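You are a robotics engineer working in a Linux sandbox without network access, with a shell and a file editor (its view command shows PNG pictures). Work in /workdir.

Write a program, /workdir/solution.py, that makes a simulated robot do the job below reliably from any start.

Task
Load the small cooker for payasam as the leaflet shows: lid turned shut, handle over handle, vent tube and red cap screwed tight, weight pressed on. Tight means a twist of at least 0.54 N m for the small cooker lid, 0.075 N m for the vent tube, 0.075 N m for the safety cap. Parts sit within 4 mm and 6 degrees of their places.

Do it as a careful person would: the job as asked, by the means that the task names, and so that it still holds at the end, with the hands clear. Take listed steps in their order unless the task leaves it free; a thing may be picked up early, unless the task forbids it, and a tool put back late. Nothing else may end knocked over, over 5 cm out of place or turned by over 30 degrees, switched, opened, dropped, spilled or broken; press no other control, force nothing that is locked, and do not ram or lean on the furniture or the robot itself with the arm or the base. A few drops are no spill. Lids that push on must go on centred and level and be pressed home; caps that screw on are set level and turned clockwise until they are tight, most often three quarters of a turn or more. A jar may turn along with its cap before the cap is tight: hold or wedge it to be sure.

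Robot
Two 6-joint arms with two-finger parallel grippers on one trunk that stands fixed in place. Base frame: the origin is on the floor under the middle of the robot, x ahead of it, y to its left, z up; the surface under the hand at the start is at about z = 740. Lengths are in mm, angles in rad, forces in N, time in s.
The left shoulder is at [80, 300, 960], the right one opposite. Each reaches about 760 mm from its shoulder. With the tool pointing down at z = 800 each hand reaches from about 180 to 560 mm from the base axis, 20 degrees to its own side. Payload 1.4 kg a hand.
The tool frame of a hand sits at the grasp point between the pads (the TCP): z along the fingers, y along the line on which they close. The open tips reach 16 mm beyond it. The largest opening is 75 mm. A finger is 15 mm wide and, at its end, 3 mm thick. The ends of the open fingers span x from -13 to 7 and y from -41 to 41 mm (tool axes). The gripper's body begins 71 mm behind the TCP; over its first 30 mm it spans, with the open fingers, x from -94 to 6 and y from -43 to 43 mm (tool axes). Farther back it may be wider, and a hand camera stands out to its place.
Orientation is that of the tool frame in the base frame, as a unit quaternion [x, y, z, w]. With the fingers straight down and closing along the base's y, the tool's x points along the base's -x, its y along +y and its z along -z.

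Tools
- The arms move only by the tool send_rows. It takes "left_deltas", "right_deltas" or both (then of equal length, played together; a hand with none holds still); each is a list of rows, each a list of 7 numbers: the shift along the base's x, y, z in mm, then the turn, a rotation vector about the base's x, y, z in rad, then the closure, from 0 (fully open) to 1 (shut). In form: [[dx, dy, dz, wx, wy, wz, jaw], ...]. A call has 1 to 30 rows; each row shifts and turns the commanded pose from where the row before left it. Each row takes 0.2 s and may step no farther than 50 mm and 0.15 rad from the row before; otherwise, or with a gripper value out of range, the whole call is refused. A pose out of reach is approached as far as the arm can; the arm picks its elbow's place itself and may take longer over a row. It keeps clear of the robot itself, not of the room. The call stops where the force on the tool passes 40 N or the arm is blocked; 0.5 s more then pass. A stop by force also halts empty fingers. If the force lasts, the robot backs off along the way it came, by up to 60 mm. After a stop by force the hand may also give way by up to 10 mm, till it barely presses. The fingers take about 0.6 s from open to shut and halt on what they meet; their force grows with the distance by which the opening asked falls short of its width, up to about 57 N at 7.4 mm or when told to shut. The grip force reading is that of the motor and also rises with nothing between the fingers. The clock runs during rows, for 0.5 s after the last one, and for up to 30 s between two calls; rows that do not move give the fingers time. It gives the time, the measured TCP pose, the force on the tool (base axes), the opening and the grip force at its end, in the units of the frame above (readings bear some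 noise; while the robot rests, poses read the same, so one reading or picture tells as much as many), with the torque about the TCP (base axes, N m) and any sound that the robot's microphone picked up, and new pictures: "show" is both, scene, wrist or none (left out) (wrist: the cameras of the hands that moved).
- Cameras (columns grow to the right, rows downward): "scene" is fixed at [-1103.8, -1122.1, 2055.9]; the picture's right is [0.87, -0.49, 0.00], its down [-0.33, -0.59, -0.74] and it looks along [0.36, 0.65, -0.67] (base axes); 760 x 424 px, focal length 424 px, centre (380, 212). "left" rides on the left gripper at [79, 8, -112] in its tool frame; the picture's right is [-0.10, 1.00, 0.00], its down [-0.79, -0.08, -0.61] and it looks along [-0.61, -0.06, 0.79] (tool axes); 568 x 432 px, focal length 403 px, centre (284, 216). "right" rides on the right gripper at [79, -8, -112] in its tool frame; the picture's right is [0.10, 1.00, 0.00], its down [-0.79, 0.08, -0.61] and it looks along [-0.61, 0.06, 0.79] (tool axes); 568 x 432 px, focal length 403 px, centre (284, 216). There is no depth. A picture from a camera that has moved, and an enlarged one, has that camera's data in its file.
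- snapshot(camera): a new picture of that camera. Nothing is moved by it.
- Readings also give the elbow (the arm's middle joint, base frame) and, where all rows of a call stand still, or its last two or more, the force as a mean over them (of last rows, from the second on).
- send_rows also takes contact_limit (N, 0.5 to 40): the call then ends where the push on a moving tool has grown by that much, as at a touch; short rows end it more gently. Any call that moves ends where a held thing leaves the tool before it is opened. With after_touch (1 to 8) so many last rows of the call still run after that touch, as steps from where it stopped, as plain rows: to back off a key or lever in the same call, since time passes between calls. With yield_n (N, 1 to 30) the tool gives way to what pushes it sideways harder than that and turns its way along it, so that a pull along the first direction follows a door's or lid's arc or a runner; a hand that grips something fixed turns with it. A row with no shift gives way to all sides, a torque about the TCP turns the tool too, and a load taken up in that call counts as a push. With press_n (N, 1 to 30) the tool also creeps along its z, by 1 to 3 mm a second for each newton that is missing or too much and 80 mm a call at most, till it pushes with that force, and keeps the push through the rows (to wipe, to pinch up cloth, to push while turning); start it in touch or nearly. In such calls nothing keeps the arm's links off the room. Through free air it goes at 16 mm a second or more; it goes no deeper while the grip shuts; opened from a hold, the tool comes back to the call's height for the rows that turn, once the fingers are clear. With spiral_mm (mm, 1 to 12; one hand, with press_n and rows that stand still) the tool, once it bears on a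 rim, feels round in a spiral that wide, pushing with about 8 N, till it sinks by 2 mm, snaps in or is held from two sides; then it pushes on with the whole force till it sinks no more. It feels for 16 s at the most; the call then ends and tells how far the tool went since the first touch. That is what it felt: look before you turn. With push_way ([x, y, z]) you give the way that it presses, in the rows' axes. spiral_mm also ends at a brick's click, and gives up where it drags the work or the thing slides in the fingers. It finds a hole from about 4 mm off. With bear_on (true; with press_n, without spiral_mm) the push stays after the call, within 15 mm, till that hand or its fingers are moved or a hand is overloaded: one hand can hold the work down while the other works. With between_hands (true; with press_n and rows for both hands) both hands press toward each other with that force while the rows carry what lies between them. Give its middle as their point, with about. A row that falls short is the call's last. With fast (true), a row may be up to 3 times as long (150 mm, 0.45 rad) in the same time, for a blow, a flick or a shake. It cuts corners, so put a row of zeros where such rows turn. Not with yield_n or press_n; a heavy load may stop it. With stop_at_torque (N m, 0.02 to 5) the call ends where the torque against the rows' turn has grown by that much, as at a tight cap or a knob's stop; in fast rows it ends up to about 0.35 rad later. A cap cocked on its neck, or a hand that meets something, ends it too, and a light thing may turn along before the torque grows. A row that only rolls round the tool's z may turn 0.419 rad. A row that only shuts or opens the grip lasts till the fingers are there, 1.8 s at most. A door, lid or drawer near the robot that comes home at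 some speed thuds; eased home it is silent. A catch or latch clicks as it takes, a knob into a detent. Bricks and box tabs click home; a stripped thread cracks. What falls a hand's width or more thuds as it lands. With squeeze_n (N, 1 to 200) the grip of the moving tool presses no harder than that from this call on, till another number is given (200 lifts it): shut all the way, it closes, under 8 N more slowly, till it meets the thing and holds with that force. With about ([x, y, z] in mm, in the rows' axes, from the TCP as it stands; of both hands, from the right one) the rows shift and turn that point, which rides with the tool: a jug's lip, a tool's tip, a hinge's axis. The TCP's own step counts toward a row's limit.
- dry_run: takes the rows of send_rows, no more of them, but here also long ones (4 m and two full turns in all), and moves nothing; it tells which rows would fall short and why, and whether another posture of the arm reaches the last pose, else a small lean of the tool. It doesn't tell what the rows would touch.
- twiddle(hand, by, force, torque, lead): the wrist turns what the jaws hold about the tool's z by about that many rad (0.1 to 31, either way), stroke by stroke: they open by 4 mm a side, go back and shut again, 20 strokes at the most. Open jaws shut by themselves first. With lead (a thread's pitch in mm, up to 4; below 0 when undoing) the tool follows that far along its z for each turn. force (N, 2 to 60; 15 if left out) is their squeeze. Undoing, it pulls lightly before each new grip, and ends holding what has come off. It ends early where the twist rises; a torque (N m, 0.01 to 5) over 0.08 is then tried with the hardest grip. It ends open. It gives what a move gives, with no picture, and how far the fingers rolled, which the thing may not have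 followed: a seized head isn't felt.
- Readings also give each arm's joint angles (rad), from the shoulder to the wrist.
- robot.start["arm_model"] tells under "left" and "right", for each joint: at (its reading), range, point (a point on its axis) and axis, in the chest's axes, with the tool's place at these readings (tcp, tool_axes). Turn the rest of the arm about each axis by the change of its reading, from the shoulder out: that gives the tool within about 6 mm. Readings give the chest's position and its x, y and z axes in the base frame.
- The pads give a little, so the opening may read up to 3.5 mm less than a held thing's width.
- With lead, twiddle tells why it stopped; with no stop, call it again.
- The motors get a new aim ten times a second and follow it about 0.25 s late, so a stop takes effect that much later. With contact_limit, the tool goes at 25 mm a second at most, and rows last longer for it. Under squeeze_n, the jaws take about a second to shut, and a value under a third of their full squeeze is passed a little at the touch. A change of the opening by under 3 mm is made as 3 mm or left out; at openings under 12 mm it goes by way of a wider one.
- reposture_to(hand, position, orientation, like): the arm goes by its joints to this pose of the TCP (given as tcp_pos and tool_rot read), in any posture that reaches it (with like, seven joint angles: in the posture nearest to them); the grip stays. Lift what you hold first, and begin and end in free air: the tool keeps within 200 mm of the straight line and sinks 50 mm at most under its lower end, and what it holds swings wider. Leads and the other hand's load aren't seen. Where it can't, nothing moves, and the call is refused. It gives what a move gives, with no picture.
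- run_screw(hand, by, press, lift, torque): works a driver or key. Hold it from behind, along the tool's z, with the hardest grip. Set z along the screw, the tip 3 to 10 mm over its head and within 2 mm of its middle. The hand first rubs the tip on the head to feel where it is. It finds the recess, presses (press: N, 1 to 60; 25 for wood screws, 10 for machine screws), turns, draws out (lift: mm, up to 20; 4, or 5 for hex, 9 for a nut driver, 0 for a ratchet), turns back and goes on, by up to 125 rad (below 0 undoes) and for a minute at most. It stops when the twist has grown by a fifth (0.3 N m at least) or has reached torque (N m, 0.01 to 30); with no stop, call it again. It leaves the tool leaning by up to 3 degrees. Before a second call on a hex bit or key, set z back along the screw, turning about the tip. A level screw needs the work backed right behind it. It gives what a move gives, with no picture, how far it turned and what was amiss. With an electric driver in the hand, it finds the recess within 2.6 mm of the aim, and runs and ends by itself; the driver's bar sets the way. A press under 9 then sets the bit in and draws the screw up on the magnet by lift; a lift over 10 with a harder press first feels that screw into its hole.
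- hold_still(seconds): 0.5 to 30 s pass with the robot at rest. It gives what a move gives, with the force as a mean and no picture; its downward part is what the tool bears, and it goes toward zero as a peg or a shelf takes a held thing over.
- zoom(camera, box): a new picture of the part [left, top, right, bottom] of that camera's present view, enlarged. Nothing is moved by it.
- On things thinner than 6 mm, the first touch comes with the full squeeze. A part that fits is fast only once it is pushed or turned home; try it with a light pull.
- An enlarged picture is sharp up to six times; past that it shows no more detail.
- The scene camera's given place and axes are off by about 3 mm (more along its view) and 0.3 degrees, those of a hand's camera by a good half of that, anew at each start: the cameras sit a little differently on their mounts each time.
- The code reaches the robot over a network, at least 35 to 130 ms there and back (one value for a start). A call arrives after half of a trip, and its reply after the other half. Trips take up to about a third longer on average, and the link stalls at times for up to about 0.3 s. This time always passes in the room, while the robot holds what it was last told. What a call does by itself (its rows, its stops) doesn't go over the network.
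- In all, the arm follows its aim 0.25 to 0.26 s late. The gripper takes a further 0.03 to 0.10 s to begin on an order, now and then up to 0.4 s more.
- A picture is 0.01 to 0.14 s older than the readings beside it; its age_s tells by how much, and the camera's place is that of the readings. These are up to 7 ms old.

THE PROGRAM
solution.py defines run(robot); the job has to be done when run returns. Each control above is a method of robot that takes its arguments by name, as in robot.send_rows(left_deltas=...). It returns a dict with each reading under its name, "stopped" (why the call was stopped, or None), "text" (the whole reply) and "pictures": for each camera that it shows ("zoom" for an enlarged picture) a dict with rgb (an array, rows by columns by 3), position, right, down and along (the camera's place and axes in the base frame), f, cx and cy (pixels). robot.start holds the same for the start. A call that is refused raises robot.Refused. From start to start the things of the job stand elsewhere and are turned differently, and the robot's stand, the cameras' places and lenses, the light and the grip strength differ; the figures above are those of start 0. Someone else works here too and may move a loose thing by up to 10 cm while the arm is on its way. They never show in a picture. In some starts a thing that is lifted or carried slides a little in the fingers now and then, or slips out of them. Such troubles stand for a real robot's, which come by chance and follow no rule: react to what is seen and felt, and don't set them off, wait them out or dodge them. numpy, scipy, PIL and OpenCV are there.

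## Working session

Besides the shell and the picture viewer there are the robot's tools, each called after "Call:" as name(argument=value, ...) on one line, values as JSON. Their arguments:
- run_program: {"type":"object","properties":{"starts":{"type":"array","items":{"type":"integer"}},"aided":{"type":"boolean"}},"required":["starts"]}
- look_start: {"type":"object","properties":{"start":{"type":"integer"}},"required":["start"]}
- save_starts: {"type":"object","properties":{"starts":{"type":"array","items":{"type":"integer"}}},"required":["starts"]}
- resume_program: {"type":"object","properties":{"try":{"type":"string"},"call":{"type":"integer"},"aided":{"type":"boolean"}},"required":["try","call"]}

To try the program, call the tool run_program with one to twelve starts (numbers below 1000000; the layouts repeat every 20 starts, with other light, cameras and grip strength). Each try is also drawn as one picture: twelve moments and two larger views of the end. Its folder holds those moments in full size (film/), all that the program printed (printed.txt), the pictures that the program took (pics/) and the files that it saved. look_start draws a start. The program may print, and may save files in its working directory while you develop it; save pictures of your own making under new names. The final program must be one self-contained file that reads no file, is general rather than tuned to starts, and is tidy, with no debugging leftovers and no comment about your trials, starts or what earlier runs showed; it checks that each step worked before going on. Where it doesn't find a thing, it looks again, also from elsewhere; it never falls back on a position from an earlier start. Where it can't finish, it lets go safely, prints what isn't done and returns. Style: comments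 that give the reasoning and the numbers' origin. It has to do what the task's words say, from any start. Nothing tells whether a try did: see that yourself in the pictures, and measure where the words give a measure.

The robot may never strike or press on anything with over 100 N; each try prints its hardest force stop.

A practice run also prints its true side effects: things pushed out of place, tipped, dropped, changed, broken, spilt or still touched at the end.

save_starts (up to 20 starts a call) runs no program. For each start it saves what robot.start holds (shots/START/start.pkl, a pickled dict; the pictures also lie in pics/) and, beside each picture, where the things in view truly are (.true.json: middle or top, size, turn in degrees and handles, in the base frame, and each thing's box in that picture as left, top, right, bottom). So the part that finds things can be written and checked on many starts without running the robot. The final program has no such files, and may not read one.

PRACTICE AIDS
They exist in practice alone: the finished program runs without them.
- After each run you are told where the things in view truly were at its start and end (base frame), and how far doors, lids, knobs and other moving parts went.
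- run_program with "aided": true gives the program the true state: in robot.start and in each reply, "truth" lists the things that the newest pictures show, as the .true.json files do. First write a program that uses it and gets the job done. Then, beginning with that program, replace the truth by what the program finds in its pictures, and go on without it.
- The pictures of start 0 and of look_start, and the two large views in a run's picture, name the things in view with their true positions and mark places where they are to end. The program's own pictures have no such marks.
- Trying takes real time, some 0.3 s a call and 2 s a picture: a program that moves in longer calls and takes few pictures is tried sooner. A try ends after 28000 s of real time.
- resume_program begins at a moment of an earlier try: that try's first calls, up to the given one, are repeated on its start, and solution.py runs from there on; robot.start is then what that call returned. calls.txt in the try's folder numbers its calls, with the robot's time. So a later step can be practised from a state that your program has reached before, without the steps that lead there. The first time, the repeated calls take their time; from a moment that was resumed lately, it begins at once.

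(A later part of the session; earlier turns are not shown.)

```bash
cd /workdir && sed -n 258,365p src/80_steps.py; cat src/90_run.py
```

```text
        lag, way = 4.0 if part.face == "holed" else 1.5, np.zeros(3)
        self.table.unload(part)
        for count in range(9):
            grace = 0.25 * max(count - 1, 0)
            if not self.inspect(part, self.draw_near()):
                self.table.locate(part)
                self.put_in(part)
            elif part.face == "brown" and part in self.plans and self.rides(part):
                self.take_out(self.plans[part])
            elif self.sits_right(part, grace):
                part.T = pose(p=[*part.place[:2], TABLE + LAYERS[part.name].seat])
                return self.table.loaded.append(part)
            else:
                way, before = (self.aim(part) - part.place) * [1, 1, 0], way
                lag = np.clip(lag + way @ unit(before), 0, 10)  # by as much as the last nudge fell short
                self.nudge(part, way, lag)
        raise Trouble(f"the {part.name} does not come to sit right")

    # ------------------------------------------------------------ the lid

    def lid_seat(self, turn):
        return pose(Rz(self.cooker.yaw + turn), self.cooker.place + UP * LID_SEAT)

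    def see_lid(self):
        """Finds the lid, and notes how it is turned if it lies on the cooker. Tells whether it is seated there."""
        table, cooker, lid = self.table, self.cooker, self.lid

        def on_cooker(view):
            found = fit_turned(lid.shape, view, lid.T, (5, 5, 4), (3, 3, 3), lid.middle)
            return borne_out(found, handle=True) and found.place[2] > TABLE + LID_SEAT - 6 and found

        view = lid in table.loaded and table.look_over(lid)
        table.unload(lid)
        found = (view and on_cooker(view)) or on_cooker(table.locate(lid))
        if not found:
            return False
        # Seated, it may seem to lean by 3 degrees and to lie 1 mm high. Riding, it leans by 4 or more and lies 5 mm high.
        tilt, height = angle_between(found.T[:3, 2], UP) / DEG, max(found.place[2] - TABLE - LID_SEAT, 0)
        seated = height < 4.5 and tilt + height < 6
        # Its skirt centres a seated lid on the cooker. One that rides on the rim has to go toward its high side,
        # the farther the more it leans: 4 degrees go with 3 to 8 mm, 10 with 18.
        axis = found.place - (0 if seated else max(2.5, 2.2 * tilt - 5) * unit(found.T[:3, 2] * [1, 1, 0]))
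        table.put(cooker, pose(Rz(cooker.yaw), [*axis[:2], TABLE]))
        table.loaded.append(lid)
        lid.T = self.lid_seat(bearing(found.T[:3, 0]) - cooker.yaw) if seated else found.T
        return seated

    def lid_is_seated(self):
        """A lid that seems to ride gets a second look from elsewhere, since one that has caught must not be pulled at."""
        seated = self.see_lid()
        if not seated and self.lid in self.table.loaded:
            self.table.shun()
            seated = self.see_lid()
        return seated

    @property
    def apart(self):
        """How far the lid has yet to turn."""
        return wrap(self.lid.yaw - self.cooker.yaw)

    def see_handles(self, hand):
        """Notes how lid and cooker are turned, as a hand over their handles sees it."""
        view, cooker, lid = hand.look(), self.cooker, self.lid
        if not self.table.measure(lid, view):
            raise Trouble("the cooker is not where it was")
        shape, hidden, on_top = lambda eye: handle_outline(eye, 84, 85, 100), hidden_by([lid]), lid.T

        def score(T):
            points, tangents = seen_edges(shape, view, T, hidden)
            return view.closeness(points, tangents, 0.8).sum() if len(points) else 0

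        guess = max(pose(Rz(lid.yaw + np.arange(-42, 12, 0.7) * DEG), cooker.place), key=score)
        found = fit(shape, [view], guess, (0.7, 0.7, 1.5), (0, 0, 0.7), hidden=hidden)
        if found.support > FOUND and found.count > 12:  # once in line, the cooker's handle does not show
            self.table.put(cooker, pose(Rz(bearing(apply(found.T, [130, 0, 0]) - cooker.place)), cooker.place))
            lid.T = on_top

    def put_lid_on(self):
        """Sets the lid on level with its arrow over the cooker's handle, and turns it as far as the stud lets.

        Its lugs catch only if it is turned before it is let go. In the hand it fills the
        camera's view, so the cooker is measured before the lid is fetched.
        """
        table, handler, lid = self.table, self.handler, self.lid
        if lid not in table.loaded:
            self.load(table.gasket)  # a lid that has failed may have pushed it

        def seat(hand, grasp):
            return self.lid_seat(ARROW)[None], 0.5 * (hand.margin(self.lid_seat(ARROW - CAUGHT) @ grasp.G) < 0.02)

        plan = handler.plan(lid, stud_grasps(), seat, 40)
        if plan is None:
            return self.put_lid_aside()
        hand = plan.hand
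        if lid not in table.loaded:
            table.park(self.rig.other(hand))
            handler.peek(hand, raised(plan.place, 40))
        handler.fetch(plan)
        goal = self.lid_seat(ARROW) @ plan.G
        handler.carry(hand, raised(goal, 30))
        hand.settle(raised(goal, 30), 1.0, 2)
        if lower(hand, raised(goal, -2.5)) > 15:
            raise Trouble("the lid met something on its way down")
        way = np.array([turned(hand.tool, -UP * angle, self.cooker.place) for angle in np.linspace(0, CAUGHT, 9)])
        hand.follow(hand.within_reach(way), stop_at_torque=0.45)
        handler.check_grip()
        handler.release(self.lid_seat(bearing((hand.tool @ inv(plan.G))[:3, 0]) - self.cooker.yaw))
        table.loaded.append(lid)


# ---------------------------------------------------------------- the run

TRIES = 6


def attempt(job, step, *arguments):
    """Does a step and tells whether it worked. After trouble it lets go and begins again, with a fresh look.

    A picture with next to nothing in it can make a fit fail in its numbers, which is trouble like any other.
    """
    for count in range(TRIES + 2):  # the last rounds only let go
        try:
            if count:
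                job.handler.let_go()
            if count >= TRIES:
                break
            if count in (2, 4) and job.table.top is not None:
                job.table.look_round()
            step(*arguments)
            return True
        except (Trouble, job.rig.robot.Refused, ValueError, IndexError, cv2.error) as trouble:
            print(f"Trouble: {trouble}.")
            job.table.shun()
    return False


def run(robot):
    job = Job(robot)
    steps = [("find the parts", job.table.survey),
             *((f"put the {part.name} in place", job.load, part) for part in job.layers),
             ("turn the lid shut", job.close_lid),
             ("screw on the vent tube", job.screw_on, job.vent),
             ("screw on the red cap", job.screw_on, job.cap),
             ("press on the weight", job.press_on, job.weight),
             ("take the hands clear", job.table.park, *job.rig.hands)]
    while steps and attempt(job, *steps[0][1:]):
        steps.pop(0)
    print("Not done: " + "; ".join(step[0] for step in steps) + "." if steps else "Done.")
```

```bash
cd /workdir && cat src/55_finding.py src/50_parts.py
```

```text
# ---------------------------------------------------------------- finding things from above

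CELL = 2.0
MAP = np.stack(np.meshgrid(np.arange(120, 900, CELL), np.arange(-860, 640, CELL), 0, indexing="ij"), -1)[:, :, 0]
SPIN = pose(Rz(np.arange(0, 360, 10) * DEG))
# The share of its edges that a fit needs to count as found. Shapes laid on the wrong thing stay under 0.35.
FOUND = 0.4


def borne_out(found, least=FOUND, handle=False, points=25):
    """Whether a fit is to be trusted. A pot's circles fit at any turn, so a handle in view has to fit, too."""
    far = found.hits[norm((found.points - found.place)[:, :2]) > 97]
    return found.support > least and found.count >= points and (far.mean() > 0.25 if len(far) >= (10 if handle else 24) else not handle)


def peaks(score, count, apart):
    """Places on the map of the highest local maxima, with their scores."""
    size = int(apart / CELL) | 1
    i, j = np.nonzero((score == cv2.dilate(score, np.ones((size, size)))) & (score > 0))
    return [(MAP[i[k], j[k]], score[i[k], j[k]]) for k in np.argsort(-score[i, j])[:count]]


def circle_score(views, radii, z):
    """For each place on the map, how well level circles round it at the height z lie on edges."""
    along, seen = np.zeros(MAP.shape[:2] + (2,), np.float32), np.zeros(MAP.shape[:2], np.float32)
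    for view in views:
        uv = view.project(MAP + UP * z)
        free = cv2.erode(sample(view.free, uv), np.ones((3, 3))) * (norm(MAP + UP * z - view.eye) < 650)
        root = np.sqrt(sample(blurred(view.rgb, 1.0), uv) + 4)
        gx, gy = cv2.Scharr(root, -1, 0, 1) / 32, cv2.Scharr(root, -1, 1, 0) / 32
        xx, yy, xy = (gx * gx).sum(2), (gy * gy).sum(2), (gx * gy).sum(2)
        along += np.dstack([xx - yy, 2 * xy]) * (free / (xx + yy + 0.6))[..., None]
        seen += free
    span = np.arange(-100, 101, CELL)
    x, y = np.meshgrid(span, span, indexing="ij")
    band = sum(np.exp(-((np.hypot(x, y) - radius) / 2) ** 2) for radius in radii)
    band, twice = band / band.sum(), 2 * np.arctan2(y, x)
    total = cv2.filter2D(along[..., 0], -1, band * np.cos(twice)) + cv2.filter2D(along[..., 1], -1, band * np.sin(twice))
    return total / (cv2.filter2D(seen, -1, band) + 0.3)


def face_of(view, centre):
    """What a round thing's face looks like: "yellow", "brown", "holed", "plain" or None."""
    points = centre + np.concatenate([ring(radius, 0, 2.0)[:, 0] for radius in range(20, 47, 3)])
    uv = view.project(points[view.sees(points)])
    if len(uv) < 100:
        return None
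    red, green, blue = np.median(sample(view.rgb, uv), 0) + 1
    if blue < 0.65 * red:  # green lies 0.7 of the way from blue to red in dal, 0.35 in jaggery
        return "yellow" if green - blue > 0.53 * (red - blue) else "brown"
    if green > 1.25 * red:
        return None
    # The grid's holes make the brightness vary by 0.3 or more; plain steel stays under 0.15.
    grey, scale = view.rgb.sum(2), view.pixels_per_mm(centre)
    detail = sample(blurred(grey, 1.2 * scale), uv) / (sample(blurred(grey, 4 * scale), uv) + 10)
    return "holed" if np.ptp(np.percentile(detail, (10, 90))) > 0.2 else "plain"


def looks_like(part, view, top):
    """Whether the face under the middle of a rim is the part's. The grid is told by its holes when it is fitted."""
    return part.face in (None, "holed") or face_of(view, top - UP * 6) == part.face


def is_red(view, found):
    """Whether the inside of a fitted shape is as red as only the cap is."""
    return found.count > 0 and np.median(sample(view.greenness(), view.project((found.points + found.points.mean(0)) / 2))) < -0.4


def best_of(edges, poses, views, blur_mm, measure=View.agreement):
    """The one of the poses at which the edges lie best on those in the views, and its score."""
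    points, tangents = apply(poses, edges[:, 0]), edges[:, 1] @ poses[:, :3, :3].swapaxes(1, 2)
    score = sum(measure(view, points, tangents, blur_mm).mean(1) for view in views)
    return poses[score.argmax()], score.max()


def fit_holes(view, guess, shifts, turns, about, hidden):
    """Fits the grid by its holes, as fit would by edges. They show as dark spots, while its rims are faint."""
    grey, scale = view.rgb.sum(2), view.pixels_per_mm(guess[:3, 3])
    dark = view.free * (1 - blurred(grey, 1.7 * scale) / (blurred(grey, 4 * scale) + 10))
    spotted = (dark == cv2.dilate(dark, np.ones((int(6 * scale) | 1,) * 2))) & (dark > 0.06)
    nearness = np.exp(-(cv2.distanceTransform((~spotted).astype(np.uint8), cv2.DIST_L2, 3).clip(0, 500) / (2.5 * scale)) ** 2)
    spots = cKDTree(np.vstack([np.argwhere(spotted)[:, ::-1], [-1e4, -1e4]]))
    spread = np.array([*shifts, turns[0] * DEG, turns[1] * DEG, 25 * DEG])

    def placed(x):
        """The pose for six numbers, each in units of its spread."""
        x = x * spread
        R = Rx(x[..., 3]) @ Ry(x[..., 4])
        return pose(R, about + x[..., :3] - R @ about) @ guess @ pose(Rz(x[..., 5]))

    def misses(x):
        uv = view.project(apply(placed(x), HOLES))
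        return (spots.data[spots.query(uv)[1]] - uv).clip(-5 * scale, 5 * scale) / max(1.0, 0.7 * scale)

    trials, fits = np.random.default_rng(0).standard_normal((30000, 6)), []
    score = sample(nearness, view.project(apply(placed(trials), HOLES))).sum(1)
    for x in trials[np.argsort(-score)[:6]]:
        for tolerance in (2.0, 0.7):
            x = least_squares(lambda x: np.append(misses(x), 0.4 * x[:5]), x, loss="cauchy", f_scale=tolerance, max_nfev=15).x
        points = apply(placed(x), HOLES)
        seen = view.sees(points) & ~(hidden(view, points) if hidden else np.zeros(len(points), bool))
        # A hole counts as much as two points of an edge. How the round grid is turned is of no use to the caller.
        fits.append(Fit(placed(x * [1, 1, 1, 1, 1, 0]), points[seen].repeat(2, 0), (norm(misses(x)[seen]) < 1.3).repeat(2)))
    return max(fits, key=lambda found: found.count)


def fit_part(part, view, guess, shifts, turns, about, hidden=None, shape=None):
    """Fits a part, or another shape that it has in this view."""
    if part.face == "holed":
        return fit_holes(view, guess, shifts, turns, about, hidden)
    shapes = [shape or part.shape] + ([part.slim] if part.slim and guess[2, 2] < 0.5 else [])
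    return max((fit(shape, [view], guess, shifts, turns, about, hidden, 0.25 if part.small else 0.5) for shape in shapes),
               key=lambda found: found.support)


def fit_turned(shape, view, guess, shifts, turns, about, hidden=None):
    """Fits a shape with a handle. Its circles fit at any turn, so the turn is then sought on its own."""
    found = fit(shape, [view], guess, shifts, turns, about, hidden)
    T, _ = best_of(shape(apply(inv(found.T), view.eye)), found.T @ pose(Rz(np.arange(-45, 46) * DEG)), [view], 1.0)
    if norm(gap(T, found.T)[1]) < 1.5 * DEG:
        return found
    return max(found, fit(shape, [view], T, (1.5, 1.5, 2), np.minimum(turns, 1), about, hidden), key=lambda found: found.support)


def find_large(part, views, bottom, askew, hidden):
    """A rough fit of a round part whose underside is at about the height bottom, or None."""
    z = bottom + part.circles[0][1]
    for place, score in peaks(circle_score(views, [radius for radius, _ in part.circles], z), 8, 40):
        T = pose(p=place + UP * bottom)
        if part.handled:
            T, _ = best_of(part.shape(UP * 300), T @ pose(Rz(np.arange(0, 360, 1.5) * DEG)), views, 2.0)
        outline = apply(T, part.shape(UP * 300)[:, 0])
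        view = max(views, key=lambda v: (v.sees(outline) & ~hidden(v, outline)).mean() - norm(v.eye - T[:3, 3]) / 1000)
        if score > 0.08 - 0.04 * askew and looks_like(part, view, place + UP * z):
            found = fit_part(part, view, T, *(((6, 6, 10), (9, 9, 3)) if askew else ((3, 3, 4), (0.3, 0.3, 1.5))), place + UP * z)
            if borne_out(found, 0.5 if askew else 0.3, part.handled and found.support < 0.55):
                return found
    return None


def find_small(part, view, near, floor):
    """The fit of a small part that stands or lies within some 20 mm of the place near, or None.

    On other things the steel parts' shapes reach a support of 0.46. The cap shows few edges, but nothing else is red.
    """
    shifts = np.stack(grid_of(np.arange(-21, 22, 1.5), np.arange(-21, 22, 1.5), 0), 1)
    centre = pose(p=near * [1, 1, 0] + UP * (floor + part.radius))
    lying = [T @ pose(Ry(tilt * DEG)) @ at(z=-0.35 * part.height) for T in centre @ SPIN for tilt in part.lies]
    guesses = [best_of(part.shape(apply(inv(T), view.eye))[::2], shifted(T, shifts), [view], 1.0, View.closeness)
               for T in [raised(centre, -part.radius), *lying]]
    guesses = guesses[:1] + sorted(guesses[1:], key=lambda guess: -guess[1])[:3 + len(part.lies)]
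    found = max((fit_part(part, view, T, (1.5, 1.5, 3), (3, 3, 5), apply(T, UP * part.height / 2)) for T, _ in guesses),
                key=lambda found: found.support)
    if not borne_out(found, 0.25 if part.face == "red" else 0.5):
        return None
    return found if is_red(view, found) == (part.face == "red") else None


def resting(part, T, eye, floor):
    """A small part's fitted pose, moved along the line of sight till it rests on the floor; its y axis lies level."""
    middle, axis = apply(T, UP * part.height / 2), T[:3, 2] if T[2, 2] < 0.9 else UP
    R = Rz(bearing(axis)) @ Ry(angle_between(axis, UP))
    height = floor - ((part.corners - UP * part.height / 2) @ R.T)[:, 2].min()
    return pose(R, middle + (middle - eye) * (height - middle[2]) / (middle - eye)[2]) @ at(z=-part.height / 2)


def colour_map(views, z, known):
    """For each place on the map the shares of the views that show it coloured, grey, glinting and red.

    What the known things cover in a view is left out. Places that no view shows have no shares.
    """
    votes, seen = np.zeros(MAP.shape[:2] + (4,), np.float32), np.zeros(MAP.shape[:2] + (1,), np.float32)
    for view in views:
        free = view.free.copy()
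        for thing in known:
            for solid in thing.solids:
                corners = apply(thing.T, solid.corners())
                if ((corners - view.eye) @ view.camera[:3, 2]).min() > 20:
                    hull = cv2.convexHull(np.round(view.project(corners)).astype(np.int32))
                    cv2.fillPoly(free, [hull], 0)
                    cv2.polylines(free, [hull], True, 0, 7)
        # Where a tray borders on wood the colours blend to grey; such thin lines don't count.
        green = view.greenness()
        grey = cv2.morphologyEx((np.abs(green) < 0.08).astype(np.uint8), cv2.MORPH_OPEN, np.ones((3, 3))) > 0
        # Glare on the table is grey, too, but smooth; a small steel part has light next to dark.
        light, size = blurred(view.rgb.sum(2), 0.7), int(8 * view.f / (view.eye[2] - z)) | 1
        glinting = grey & (cv2.erode(light, np.ones((size, size))) < 0.65 * cv2.dilate(light, np.ones((size, size))))
        uv, rays = view.project(MAP + UP * z), MAP + UP * z - view.eye
        weight = (sample(free, uv) * (rays[..., 2] / norm(rays)) ** 4)[..., None]  # steep views count most
        votes += weight * sample(np.dstack([~grey, grey, glinting, green < -0.4]).astype(np.float32), uv)
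        seen += weight
    return np.moveaxis(votes / (seen + 0.01), -1, 0)


def largest(mask):
    """The places on the map that make up the largest patch of a mask."""
    _, labels, stats, _ = cv2.connectedComponentsWithStats(mask.astype(np.uint8))
    return MAP[labels == 1 + stats[1:, cv2.CC_STAT_AREA].argmax()] if len(stats) > 1 else np.zeros((0, 3))


def hull_of(places):
    return cv2.convexHull(places[:, :2].astype(np.float32))[:, 0].astype(float)


def inside(hull, points):
    """How far points lie inside a convex outline that runs counterclockwise."""
    along = unit(np.roll(hull, -1, 0) - hull)
    away = points[..., None, :2] - hull
    return (along[:, 0] * away[..., 1] - along[:, 1] * away[..., 0]).min(-1)


def table_and_leaflet(views, known, trays):
    """The table top's outline, and the leaflet as an obstacle (None where none is seen)."""
    coloured, grey, _, _ = colour_map(views, TABLE, known)
    # Furniture beside the table may be coloured, too: no more than 40 mm beyond the trays' ends is trusted.
    wood = (coloured > 0.6) & (np.abs(MAP[..., 1] - trays[:, 1].mean()) < np.ptp(trays[:, 1]) / 2 + TRAY_HALF[1] + 40)
    top = hull_of(largest(cv2.morphologyEx(wood.astype(np.uint8), cv2.MORPH_OPEN, np.ones((5, 5)))))
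    paper = largest(cv2.morphologyEx(((grey > 0.6) & (inside(top, MAP) > 10)).astype(np.uint8), cv2.MORPH_OPEN, np.ones((9, 9))))
    if len(paper) * CELL ** 2 < 5000:
        return top, None
    # Its foot is the longest side that faces the robot; it leans back from there by 36 degrees.
    hull = cv2.approxPolyDP(hull_of(paper).astype(np.float32), 4, True)[:, 0].astype(float)
    sides = np.roll(hull, -1, 0) - hull
    k = sides[:, 1].argmin()
    T = pose(Rz(bearing(sides[k]) + np.pi / 2), [*hull[k], TABLE])
    across = apply(inv(T), paper)[:, 1]
    return top, Thing("leaflet", [Box((0, 60), (across.min(), across.max()), (0, 330))], T @ pose(Ry(36 * DEG)))


def specks(red, views, known, top, leaflet):
    """Places within reach where a small red or else steel part may be, the likeliest first."""
    share = colour_map(views, TRAY_FLOOR + 8, known)[3 if red else 2]
    share *= (inside(top, MAP) > 10) & (np.minimum(*(norm((MAP - point)[..., :2]) for point in SHOULDER.values())) < 760)
    if leaflet:
        share *= distance([Box((-10, 400), (leaflet.solids[0].low[1] - 10, leaflet.solids[0].high[1] + 10), (-9, 9))],
                          pose(Rz(leaflet.yaw), leaflet.place), MAP + UP * TABLE) > 0
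    return [place + UP * (TRAY_FLOOR + 8) for place, score in peaks(blurred(share, 3), 8, 40) if score > 0.08]


# ---------------------------------------------------------------- the parts
# All sizes were measured in calibrated pictures of the parts. Handles point along a part's own x.

COOKER_BORE, COOKER_RIM, GASKET_SEAT = 75.0, 122.0, 116.0
LID_EDGE, STUD_TOP, BOSS_TOP, OUTER_STUD = 17.7, 50.0, 41.0, -52.0
ARROW = 30 * DEG  # the lid's arrow lies this far clockwise of its handle


def handle_outline(eye, root, bottom, top, rounding=3.5):
    """The outline of a handle: a waisted bar with rounded corners."""
    x = np.arange(root + 4, 180, 3.0)
    half = np.interp(x, (root, 130, 180), (15.0, 11.0, 13.0))
    sides = []
    for s in (1, -1):
        outward = unit(s * np.array([0, eye[2] - top, s * 12 - eye[1]]))
        height = top - rounding if outward[2] > 0 else bottom + rounding
        points = np.stack([x, s * (half - rounding), np.full(len(x), height)], 1) + rounding * outward
        sides.append(np.stack([points, unit(np.gradient(points, axis=0))], 1))
    return np.concatenate(sides)


def without_handle(shape):
    def body(eye):
        edges = shape(eye)
        return edges[norm(edges[:, 0, :2]) < 94]
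    return body


def lugs_shape(eye):
    """What shows of the cooker round the gasket: six lugs and the handle."""
    lugs = ring(89, COOKER_RIM, 2.5)
    return np.concatenate([lugs[np.abs(bearing(lugs[:, 0]) / DEG % 60 - 30) < 8.5], handle_outline(eye, 78, 85, 100)])


def cooker_shape(eye):
    flange = ring(86.5, COOKER_RIM, 4.0)
    between_lugs = flange[np.abs(bearing(flange[:, 0]) / DEG % 60 - 30) > 11.5]
    return np.concatenate([ring(COOKER_BORE, COOKER_RIM, 4.0), between_lugs, lugs_shape(eye)])


def lid_shape(eye):
    arrow = apply(pose(Rz(-ARROW)), [[92.4, 0, 17.7], [81, 6.9, 20.8], [81, -6.9, 20.8], [92.4, 0, 17.7]])
    return np.concatenate([ring(93.2, LID_EDGE, 4.0), handle_outline(eye, 94, 3, 17), polyline(arrow, 1.5),
                           *(ring(10.4, BOSS_TOP, 2.0, (x, 0)) for x in (0, OUTER_STUD))])


def rims(*circles):
    """The shape made of circles (radius, z, side) round the axis.

    With side 0 a circle shows all round; with 1 only where its outside faces the eye, with -1 where its inside does.
    """
    rings = [ring(radius, z, 3.0) for radius, z, _ in circles]
    edges, sides = np.concatenate(rings), np.repeat([side for *_, side in circles], [len(points) for points in rings])
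    outward = unit(edges[:, 0] * [1, 1, 0])
    return lambda eye: edges[sides * (unit(eye - edges[:, 0]) * outward).sum(1) >= 0]


# The middles of the grid's holes.
HOLES = np.concatenate([radius * heading(np.arange(count) * 2 * np.pi / count) + UP * 12
                        for radius, count in ((12, 6), (27, 12), (42, 18))])


def lathe(profile, creases):
    """The shape of a solid turned part: the outline of its profile (radius, z) and the circles at its creases."""
    radii, heights = np.array(profile, float).T
    sharp = [ring(radius, z, 1.2) for radius, z in creases]
    faces = np.diff([(0, heights[0]), *profile, (0, heights[-1])], axis=0)
    soft = [(ring(*corner, 1.2), faces[k:k + 2]) for k, corner in enumerate(profile) if corner not in creases]
    circles = np.concatenate([circle for circle, _ in soft])
    normals = np.concatenate([unit(circle[:, :1] * [1, 1, 0]) * pair[:, 1:] - UP * pair[:, :1] for circle, pair in soft])
    z = np.arange(heights[0] + 0.4, heights[-1], 0.8)
    r = np.interp(z, heights, radii)
    slope = (np.interp(z + 0.01, heights, radii) - r) / 0.01

    def shape(eye):
        # A soft corner shows only where one of its two faces is turned away.
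        edges = [*sharp, circles[(normals * (eye - circles[:, :1])).sum(2).prod(1) < 0]]
        # The outline runs where the surface's normal is square to the line of sight.
        cosine = (r + slope * (eye[2] - z)) / max(norm(eye[:2]), 1e-6)
        on = np.abs(cosine) < 0.98
        for s in (1, -1):
            out = heading(bearing(eye) + s * np.arccos(cosine[on]))
            edges.append(np.stack([out * r[on, None] + UP * z[on, None], unit(out * slope[on, None] + UP)], 1))
        edges = np.concatenate(edges)
        ray = edges[:, :1] + unit(eye - edges[:, :1]) * np.geomspace(0.6, 40, 24)[:, None]
        inside = norm(ray[..., :2]) < np.interp(ray[..., 2], heights, radii, -1, -1) - 0.15
        return edges[~inside.any(1)]
    return shape


STUD = lathe([(10.4, -2), (10.4, 0), (3.9, 0.01), (3.9, 7), (2.95, 9)], [(10.4, 0), (3.9, 0.01), (2.95, 9)])


class Part(Thing):
    """A thing of the job.

    circles are the rims (radius, z) by which a large part is told from above, and lies the tilts (degrees)
    at which a small one can rest on its side: level, or with an end on a tray's rim or sunk to the table.
    Lying steel mirrors the table along its flanks, and may then look a seventh thinner than it is:
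    slim is its shape in that case.
    """

    def __init__(self, name, solids, shape, circles=(), face=None, lies=(90,), slim=None):
        super().__init__(name, solids)
        self.shape, self.circles, self.face, self.lies, self.slim = shape, circles, face, lies, slim
        self.height, self.radius = self.corners[:, 2].max(), solids[0].outer
        self.small, self.handled = not circles, self.corners[:, 0].max() > 100

    @property
    def middle(self):
        return apply(self.T, UP * (self.height / 2 if self.small else self.circles[0][1]))

    @property
    def body(self):
        """The part without its handles."""
        return Thing(self.name, [solid for solid in self.solids if isinstance(solid, Ring)], self.T)


def make_parts():
    def pan(name, face):
        return Part(name, [Ring(52, 54.5, 5, 36), Ring(0, 54, 0, 24)], rims((53.7, 36, 0), (51.2, 36, 0), (54.2, 5, 1)),
                    [(53.7, 36), (51.2, 36)], face)

    def stud(x):
        return [Ring(0, 10, 0, BOSS_TOP, x), Ring(0, 4, 0, STUD_TOP, x)]

    def vent(k):
        return lathe([(10 * k, 0), (10 * k, 13), (7 * k, 15), (7 * k, 18), (4 * k, 18.9), (4 * k, 30.4), (2.75, 32)],
                     [(10 * k, 0), (5, 0), (10 * k, 13), (7 * k, 15), (7 * k, 18), (2.75, 32), (1.3, 32)])

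    def weight(k):
        body = [(12.45 * k, 0), (12.45 * k, 19.4), (11.1 * k, 20.95)]
        return lathe([*body, (6.3, 21), (11.35, 25.9), (11.35, 32), (10.8, 34), (8.8, 34.9)], body[::2])

    return (
        Part("cooker", [Ring(COOKER_BORE, 89, 118, COOKER_RIM), Ring(COOKER_BORE, 78, 0, COOKER_RIM), Ring(0, 78, 0, 4),
                        Box((78, 190), (-15, 15), (85, 100)), Box((-105, -78), (-25, 25), (85, 102))],
             cooker_shape, [(COOKER_BORE, COOKER_RIM), (87, COOKER_RIM)]),
        Part("grid", [Ring(57, 60, 9, 18), Ring(0, 60, 9, 12), Ring(0, 52, 0, 9)],
             rims((60, 18, 0), (57, 18, 0), (60, 9, 1), (57, 12, -1)), [(60, 18), (57, 18)], "holed"),
        pan("dal pan", "yellow"),
        pan("jaggery pan", "brown"),
        Part("pan cover", [Ring(0, 56, 0, 10), Ring(0, 30, 0, 12), Ring(0, 10, 12, 26)],
             rims((56.3, 9, 0), (9.9, 23.6, 0)), [(56.3, 9)], face="plain"),
        Part("gasket", [Ring(70, 85, 5, 10.5), Ring(70, 73, 0, 5)],
             rims((85, 10.5, -1), (85, 6, 1), (70, 10.5, 1), (70.2, 0, -1)), [(85, 10.5), (70, 10.5)]),
        Part("lid", [Ring(0, 93, 0, 18), Ring(0, 75, 0, 28), Ring(0, 45, 0, 36), *stud(0), *stud(OUTER_STUD),
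                     Box((93, 190), (-15, 15), (3, 17))], lid_shape, [(93, LID_EDGE)], "plain"),
        Part("vent tube", [Ring(0, 10, 0, 13), Ring(0, 7, 13, 18), Ring(0, 4, 18, 32)], vent(1),
             lies=(74, 90, 109), slim=vent(0.86)),
        Part("red cap", [Ring(0, 10, 0, 15)], lathe([(10, 0), (10, 12.5), (9, 15)], [(10, 0), (9, 15)]), face="red"),
        Part("weight", [Ring(0, 12.5, 0, 21), Ring(0, 11.4, 21, 35)], weight(1), lies=(76, 90, 104), slim=weight(0.86)))
```

```bash
cd /workdir && cat src/60_table.py; ls /tmp/*.py | head -40; grep -l "reg.txt\|absent" /tmp/*.py tools/*.py exp/*.py 2>/dev/null | grep -v truths
```

```text
# ---------------------------------------------------------------- what is on the table

# Tool places (mm), headings and tilts (degrees) from which a hand sees its half of the table.
# They use every wrist joint over a wide range, which the calibration needs.
OUTLOOKS = {
    "left": [(300, 300, 1000, 0, 0), (240, 460, 1040, -90, 30), (280, 380, 1000, -45, -15), (400, 160, 1000, -75, -15),
             (260, 170, 1000, 80, 20), (240, 220, 1000, 30, -15), (480, 340, 1000, 30, -15), (240, 420, 1000, -30, -15)],
    "right": [(300, -330, 1000, 0, 0), (260, -300, 1000, 75, 10), (240, -420, 1000, 30, -15), (360, -540, 1000, -75, -15),
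              (280, -340, 1000, -60, -15), (240, -200, 1000, -90, 30), (240, -220, 1000, -30, -15), (480, -260, 1000, -15, -15)]}
# The rims are given 2 mm more than they measure, for what the trays' places may be off.
TRAY_SOLIDS = [Box((-150, 150), (-210, 210), (0, 4)),
               *(Box((x - 5, x + 5), (-210, 210), (0, 12)) for x in (-147, 147)),
               *(Box((-150, 150), (y - 5, y + 5), (0, 12)) for y in (-207, 207))]


class Table:
    """What the robot knows of the things before it, and how it looks at them and moves among them."""

    def __init__(self, rig):
        self.rig = rig
        self.parts = make_parts()
        self.cooker, self.cover, self.gasket, self.lid = self.parts[0], *self.parts[4:7]
        self.loaded = []       # the parts that are in or on the cooker
        self.carried = None    # the part that is in a hand
        self.trays, self.furniture, self.top, self.leaflet = [], [], None, None
        self.latest, self.shunned = [], []  # the camera's place at the last look, and at looks that were in vain

    def things(self, *without):
        return [thing for thing in (*self.furniture, self.leaflet, *self.parts)
                if thing is not None and thing.T is not None and thing not in without]

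    def off_trays(self, places):
        """Signed distance of places from the nearer tray."""
        return np.min([outside_tray(places, tray) for tray in self.trays], 0)

    def floor(self, places):
        return np.where(self.off_trays(places) < 0, TRAY_FLOOR, TABLE)

    def put(self, part, T):
        """Notes a part's pose. The cooker takes along what is loaded, and so does the lid once it is on."""
        group = [self.cooker, *self.loaded]
        if part.T is not None and part in group and part in (self.cooker, self.lid):
            change = T @ inv(part.T)
            for member in group:
                member.T = change @ member.T
        part.T = T

    def unload(self, part):
        self.loaded = [other for other in self.loaded if other is not part]

    # ------------------------------------------------------------ moving

    def go(self, hand, goal, without=(), load=None, upright=None):
        path = []
        for leg in route(hand, goal, self.things(*without), load, upright):
            path += [*leg, leg[-1]]  # a row at rest keeps the lagging arm from cutting the corner
        why = hand.follow(path)
        if why:
            raise Trouble(f"the {hand.side} hand was stopped on its way ({why})")

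    def park(self, *hands):
        for hand in hands:
            if norm(gap(hand.tool, PARKED[hand.side])[0]) > 30:
                self.go(hand, PARKED[hand.side])

    def viewpoint(self, hand, target, reach, slant):
        """The tool pose that shows target from reach away and as nearly as may be at slant to the vertical, and how good it is."""
        azimuth, tilt = grid_of(bearing(target - SHOULDER[hand.side]) + np.arange(-105, 106, 15) * DEG, np.arange(-45, 31, 7.5) * DEG)
        R = Rz(azimuth) @ Ry(tilt) @ DOWN
        sight = hand.mount[:3, :3] @ unit([0, -0.23, 1])  # the middle of what the gripper leaves free
        T = pose(R, target - R @ (hand.mount[:3, 3] + reach * sight))
        good = (merit(hand, T[:, None], self.things(), 15, 30, opening=FULL_OPENING)
                - 1.2 * np.abs(angle_between(R @ sight, -UP) - slant) - 0.1 * np.abs(hand.joints_for(T)[:, 5]))
        good -= sum(0.6 * np.exp(-(norm(target - R @ sight * reach - eye) / 50) ** 2) for eye in self.shunned)
        return T[good.argmax()], good.max()

    def look_at(self, target, reach, slant=0.0):
        """A view of target by the hand that gets the best one, or None if it is out of sight for both."""
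        options = [(*self.viewpoint(hand, target, reach + more, slant), hand) for more in (0, 50) for hand in self.rig.hands]
        T, good, hand = max(options[:len(options) // 2], key=lambda option: option[1])
        if good == -np.inf:
            T, good, hand = max(options, key=lambda option: option[1])
        if good == -np.inf:
            return None
        self.park(self.rig.other(hand))
        hand.open_to(FULL_OPENING)
        self.go(hand, T)
        self.latest = [apply(T, hand.mount[:3, 3])]
        return hand.look()

    def shun(self):
        """Has later looks taken from elsewhere than the last one, where the light may be kinder."""
        self.shunned, self.latest = self.shunned + self.latest, []

    # ------------------------------------------------------------ looking

    def overview(self):
        """Views from all outlooks. They lie above everything within reach."""
        self.park(*self.rig.hands)
        views = []
        for hand in self.rig.hands:
            hand.open_to(FULL_OPENING)
            for *place, azimuth, tilt in OUTLOOKS[hand.side]:
                hand.follow(by_joints(hand, hand.tool, pose(Rz(azimuth * DEG) @ Ry(tilt * DEG) @ DOWN, place)))
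                views.append(hand.look())
            hand.follow(by_joints(hand, hand.tool, PARKED[hand.side]))
        return views

    def survey(self):
        """Calibrates both arms and finds what is on the table."""
        views = self.overview()
        trays = []
        for hand in self.rig.hands:
            own = [view for view in views if view.hand is hand]
            hand.mount = camera_mount(hand.side)
            calibrate_mount(hand, own[:4])
            for view in own:
                view.update()
            trays.append(rough_tray(own, hand.side))
        self.trays, miss = calibrate(self.rig, views, trays)
        if miss > 2.0:
            raise Trouble("the trays' outlines don't fit the pictures")
        self.furniture = [Thing("tray", TRAY_SOLIDS, pose(Rz(yaw), (x, y, TABLE))) for x, y, yaw in self.trays]
        for part in self.parts:
            if not part.small:
                self.spot_large(part, views)
        self.top, self.leaflet = table_and_leaflet(views, [part for part in self.parts if part.T is not None], self.trays)
        self.spot_small(views)
        for part in self.parts:
            if part.T is None:
                self.locate(part)

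    def spot_large(self, part, views, dropped=False):
        """Seeks a large part all over the views. Tells whether it was found.

        One that has been dropped may lean on another part, or on the cooker's rim.
        """
        on_cooker = part is self.lid and part in self.loaded
        hidden = hidden_by([] if on_cooker or part is self.cooker or self.cooker.T is None else [self.cooker.body])
        found = find_large(part, views, part.place[2] if on_cooker else TABLE if part is self.cooker else TRAY_FLOOR, False, hidden)
        if found:
            height = part.place[2] if on_cooker else self.floor(found.place)
            self.put(part, pose(Rz(bearing(found.T[:3, 0])), [*found.place[:2], height]))
        elif dropped and part is not self.cooker and not on_cooker:
            fits = (find_large(part, views, TRAY_FLOOR + height, True, hidden) for height in (12, 32, COOKER_RIM))
            found = next(filter(None, fits), None)
            part.T = found.T if found else part.T
        return found is not None

    def spot_small(self, views):
        """Takes a close look at each speck in the views until no small part is missing."""
        for red in (False, True):
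            for place in specks(red, views, [part for part in self.parts if part.T is not None], self.top, self.leaflet):
                missing = [part for part in self.parts if part.small and part.T is None and (part.face == "red") == red]
                if missing and all(norm((part.middle - place)[:2]) > 25 for part in self.parts if part.T is not None):
                    self.identify(missing, place)

    def look_round(self):
        """Finds the cooker and all loose parts anew, since any of them may have been moved."""
        views = self.overview()
        self.spot_large(self.outermost(self.cooker), views)
        for part in self.parts[1:]:
            if part.small and part not in self.loaded:
                part.T = None
            elif part not in self.loaded:
                self.spot_large(part, views)
        self.spot_small(views)

    def identify(self, candidates, place):
        """Looks closely at a place and notes which of the small parts is there, if any."""
        view = self.look_at(place, 190)
        if view is None:
            return False
        view = view.hand.zoom(place, 42)
        fits = {part: find_small(part, view, place, self.floor(place)) for part in candidates}
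        part = max(fits, key=lambda part: fits[part].support if fits[part] else 0)
        if fits[part]:
            part.T = resting(part, fits[part].T, view.eye, self.floor(fits[part].place))
        else:
            self.shun()
        return fits[part] is not None

    def outermost(self, part):
        """Once the lid is on, the cooker is told by it."""
        return self.lid if part is self.cooker and self.lid in self.loaded else part

    def screens(self, part):
        """The things that may hide some of a large part. The pot may hide its own handle."""
        pot = self.cooker.body if part is self.cooker else self.cooker
        tall = self.parts[7:] if part is self.lid else [pot, *(thing for thing in (self.gasket, self.lid) if thing in self.loaded)]
        return [thing for thing in (*tall, self.carried) if thing not in (part, None) and thing.T is not None]

    def covered_shape(self, eye):
        """What shows of the cooker and in it when the gasket hides its rim."""
        seats = {part: apply(inv(self.cooker.T), part.place) for part in (self.cover, self.gasket) if part in self.loaded}
        return np.concatenate([lugs_shape(eye), *(part.shape(eye - seat) + [seat, np.zeros(3)] for part, seat in seats.items())])

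    def fit_large(self, part, view, shifts, tilt, aslant):
        """The best fit of a large part that may lean by tilt. In a view that is aslant a handle is too vague to go by."""
        hidden, fits = hidden_by(self.screens(part)), []
        for shape in [part.shape, self.covered_shape] if part is self.cooker and self.cover in self.loaded else [part.shape]:
            if part.handled and not aslant:
                fits.append(fit_turned(shape, view, part.T, shifts, (tilt, tilt, 3), part.middle, hidden))
            else:
                fits.append(fit_part(part, view, part.T, shifts, (tilt, tilt, 0), part.middle, hidden, without_handle(shape)))
        # A shape that is mostly hidden may fit by chance, so of those that fit well the one with more edges in view counts.
        return max(fits, key=lambda found: (borne_out(found, 0.5, points=40), found.support * found.count))

    def measure(self, part, view, spread=6.0, aslant=False):
        """Corrects the pose of a part that rests near where it is thought to be. Tells whether it is there."""
        part = self.outermost(part)
        if part.small:
            lying = part.T[2, 2] < 0.9
            view = view.hand.zoom(part.middle, 22 + 1.5 * spread)
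            found = fit_part(part, view, part.T, (spread, spread, 2), (2 * lying, 2 * lying, 6 * lying), part.middle)
        else:
            found = self.fit_large(part, view, (spread, spread, 3), 0, aslant)
            if part is not self.cooker and part not in self.loaded:
                # What has been dropped may rest askew on a tray's rim.
                askew = self.fit_large(part, view, (spread, spread, 5), 5, aslant)
                if borne_out(askew) and (askew.support > found.support + 0.15 or part.T[2, 2] < np.cos(2 * DEG)):
                    part.T = askew.T
                    return True
        if not borne_out(found, 0.22 if part.small else FOUND):  # the hand's shadow dims a small part's edges
            return False
        # The part's height is known from what it rests on, so what the fit finds amiss there is the arm's own error.
        error = apply(found.T @ inv(part.T), part.middle)[2] - part.middle[2]
        if found.support > 0.6:
            view.hand.correct_height(0.7 * error)
            view.update()
        self.put(part, raised(found.T, -error))
        return True

    def look_over(self, part):
        """A view that takes in a whole large part, handle and all."""
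        return self.look_at(apply(part.T, [35 * part.handled, 0, part.circles[0][1]]), 150 + 1.5 * part.radius)

    def locate(self, part):
        """Finds a part anew: first round the place where it was, then anywhere on the table. Gives a view of a large one."""
        if part.small:
            last, part.T = None if part.T is None else part.middle, None
            if last is not None and not self.identify([part], last):
                self.spot_small(list(filter(None, [self.look_at(last, 280)])))
            if part.T is None:
                self.spot_small(self.overview())
            if part.T is not None:
                return None
        else:
            part = self.outermost(part)
            for near in (True, True, False, False):
                view = part.T is not None and self.look_over(part)
                if view and self.measure(part, view):
                    return view
                self.shun()
                if not (near and view and self.spot_large(part, [view], True)) and not self.spot_large(part, self.overview(), True):
                    break
        raise Trouble(f"the {part.name} is nowhere to be seen")
/tmp/a.py
/tmp/all.py
/tmp/b.py
/tmp/c.py
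/tmp/c16.py
/tmp/d.py
/tmp/d1.py
/tmp/d2.py
/tmp/d3.py
/tmp/e.py
/tmp/e1.py
/tmp/e2.py
/tmp/e3.py
/tmp/e4.py
/tmp/e5.py
/tmp/e6.py
/tmp/f.py
/tmp/final.py
/tmp/h.py
/tmp/h1.py
/tmp/h2.py
/tmp/l1.py
/tmp/l16.py
/tmp/l2.py
/tmp/la.py
/tmp/n1.py
/tmp/p.py
/tmp/pk.py
/tmp/rs.py
/tmp/s1.py
/tmp/s2.py
/tmp/s3.py
/tmp/st.py
/tmp/t1.py
/tmp/t10.py
/tmp/t11.py
/tmp/t12.py
/tmp/t13.py
/tmp/t2.py
/tmp/t3.py
tools/smallreg.py
```

```bash
cd /workdir && cat tools/smallreg.py; grep -n "^051_start114\|^052_start123\|^058_start148" /tmp/reg.txt
```

```text
import sys,glob,re,os; sys.path.insert(0,'/workdir/tools')
from replay import *
for run in sys.argv[1:]:
    d='/workdir/runs/'+run
    old={}
    for l in open(d+'/log.txt'):
        m=re.match(r'# (\d+) +small (vent tube|weight)( s(\S+))?',l)
        if m: old[int(m[1]),m[2]]=float(m[4] or 0)
    r=Rec(run); calls=sorted({c for c,_ in old})[:9]
    for i in calls:
        v=r.view(i); t=r.truth(i); ray=v.camera[:3,:3]@v.local_rays(np.array(v.pixels.shape[1::-1])/2); near=v.eye+ray*(752-v.eye[2])/ray[2]
        for n in ('vent tube','weight'):
            x=t.get(TN[n]); there=x is not None and norm(np.array(x['centre'])-near)<28
            f=find_small(PARTS[n],v,near,x['foot_top_z'][0] if there else 744.)
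            print(run,i,n.split()[0],'there' if there else 'absent',old.get((i,n),-1),f'{f.support:.2f}' if f else 0,*((f'{angle_between(f.T[:3,2],UP)/DEG:.0f}',x['tilt'],f"{norm((apply(f.T,UP*PARTS[n].height/2)-x['centre'])[:2]):.0f}") if f and there else ()),flush=True)
136:051_start114 43 vent absent 0.0 0
138:051_start114 43 weight there 0.73 0.72 90 90 5
140:051_start114 48 vent there 0.77 0
142:051_start114 48 weight absent -1 0
144:051_start114 340 vent there 0.75 0.59 90 90 6
146:051_start114 340 weight absent -1 0
148:051_start114 363 vent there 0.75 0.53 108 109 5
150:051_start114 363 weight absent -1 0
152:051_start114 388 vent there 0.8 0.80 90 90 5
154:051_start114 388 weight absent -1 0
156:051_start114 416 vent there 0.74 0.73 0 0 5
157:051_start114 416 weight absent -1 0
159:051_start114 629 vent absent -1 0
161:051_start114 629 weight there 0.75 0.79 90 90 5
163:051_start114 653 vent absent -1 0
165:051_start114 653 weight there 0.69 0.65 90 90 5
167:051_start114 678 vent absent -1 0
169:051_start114 678 weight there 0.77 0.79 2 0 6
172:052_start123 43 vent absent 0.0 0
174:052_start123 43 weight there 0.76 0.76 89 90 5
177:052_start123 47 vent there 0.57 0.57 92 90 6
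178:052_start123 47 weight absent -1 0
181:052_start123 355 vent there 0.72 0.71 90 90 5
183:052_start123 355 weight absent -1 0
185:052_start123 413 vent absent 0.0 0
186:052_start123 413 weight there 0.81 0.81 89 90 5
188:052_start123 418 vent there 0.75 0
190:052_start123 418 weight absent -1 0
192:052_start123 432 vent there 0.72 0
194:052_start123 432 weight absent -1 0
196:052_start123 458 vent there 0.76 0.76 0 0 4
198:052_start123 458 weight absent -1 0
200:052_start123 641 vent absent -1 0
202:052_start123 641 weight there 0.71 0.75 88 90 5
204:052_start123 667 vent absent -1 0
206:052_start123 667 weight there 0.8 0.69 2 0 4
294:058_start148 42 vent absent 0.0 0
296:058_start148 42 weight there 0.79 0.79 89 90 3
298:058_start148 46 vent there 0.54 0.55 89 90 4
300:058_start148 46 weight absent -1 0
302:058_start148 276 vent absent 0.0 0
304:058_start148 276 weight there 0.78 0.78 89 90 3
306:058_start148 280 vent there 0.52 0.51 89 90 3
308:058_start148 280 weight absent -1 0
310:058_start148 515 vent there 0.0 0
312:058_start148 515 weight absent -1 0
314:058_start148 522 vent there 0.68 0.68 90 90 6
316:058_start148 522 weight absent -1 0
318:058_start148 547 vent there 0.71 0
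320:058_start148 547 weight absent -1 0
322:058_start148 572 vent there 0.73 0.65 0 0 3
324:058_start148 572 weight absent -1 0
326:058_start148 780 vent absent -1 0
328:058_start148 780 weight there 0.73 0.75 90 90 3
```

```bash
cd /workdir && cat tools/replay.py | head -70; diff <(sed -n '/^def find_small/,/^def resting/p' final_v1.py) <(sed -n '/^def find_small/,/^def resting/p' src/55_finding.py); grep -n "lies=" final_v1.py
```

```text
import sys; sys.path.insert(0,'/workdir/tools')
from offl import *
PARTS={p.name:p for p in make_parts()}
class Rec:
    "a logged run; views are rebuilt with the logged calibration. Call numbers count from 1."
    def __init__(s,run):
        s.start,s.log,s.extra=pickle.load(open(f'/workdir/runs/{run}/log.pkl','rb')); s.rig=Rig(FakeRobot(s.start))
        for h,c in zip(s.rig.hands,s.extra['cal']): h.offsets,h.stand,h.mount=c[0],c[1] if np.ndim(c[1])==2 else pose(p=c[1]),c[2]
    def side(s,i):
        n,kw,r=s.log[i-1]; return kw.get('camera') or ('left' if 'left_deltas' in kw else 'right')
    def shots(s): return [i+1 for i,(n,kw,r) in enumerate(s.log) if n=='snapshot' or kw.get('show')]
    def view(s,i):
        n,kw,r=s.log[i-1]; h=getattr(s.rig,s.side(i)); j=i-1
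        while 'left_tcp_pos' not in s.log[j][2]: j-=1
        s.rig.reply=s.log[j][2]
        h.whole=s.log[max(c for c in s.shots() if c<=i and s.side(c)==h.side)-1][2]['pictures'][h.side]
        v=View(h,r['pictures']['zoom' if n=='zoom' else h.side])
        for f in s.extra.get('fits',[]):
            if f[0]==i: h.stand=shifted(h.stand,f[4][:3,3]-v.eye); v.update(); break
        return v
    def fits(s,i): return [f for f in s.extra['fits'] if f[0]==i]
    def survey(s): return [s.view(i) for i in s.shots()[:16]]
    def truth(s,i):
        d={}
        for n,kw,r in s.log[:i]:
            for t in r.get('truth') or []:
                nm=t['name']
                if nm=='green tray': nm='trayL' if t['centre'][1]>-100 else 'trayR'
                d[nm]=t
        return d
def job_at(run,cp,i):
    "a Job with the state of a checkpoint and the readings of call i"
    R=Rec(run); J=Job(FakeRobot(R.start)); t=J.table; s=pickle.loads(R.extra['cp'][cp][1]); j=i-1
    while 'left_tcp_pos' not in R.log[j][2]: j-=1
    J.rig.reply=R.log[j][2]
    for h,c in zip(J.rig.hands,s['cal']): h.offsets,h.stand,h.mount,h.drift,h.jaw=c; h.whole=R.start['pictures'][h.side]
    for p,T in zip(t.parts,s['T']): p.T=T
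    t.loaded=[p for n in s['loaded'] for p in t.parts if p.name==n]; t.trays=s['trays']; t.top=s['top']
    t.furniture=[Thing("tray", TRAY_SOLIDS, pose(Rz(yaw), (x, y, TABLE))) for x, y, yaw in t.trays]
    if s['leaflet']: t.leaflet=Thing('leaflet',[Box(*np.array(s['leaflet'][:2]).T)],s['leaflet'][2])
    return R,J
11c11
<     guesses = guesses[:1] + sorted(guesses[1:], key=lambda guess: -guess[1])[:4]
---
>     guesses = guesses[:1] + sorted(guesses[1:], key=lambda guess: -guess[1])[:3 + len(part.lies)]
1010:    def __init__(self, name, solids, shape, circles=(), face=None, lies=(90,), slim=None):
1056:        Part("vent tube", [Ring(0, 10, 0, 13), Ring(0, 7, 13, 18), Ring(0, 4, 18, 32)], vent(1), lies=(90, 109), slim=vent(0.86)),
```

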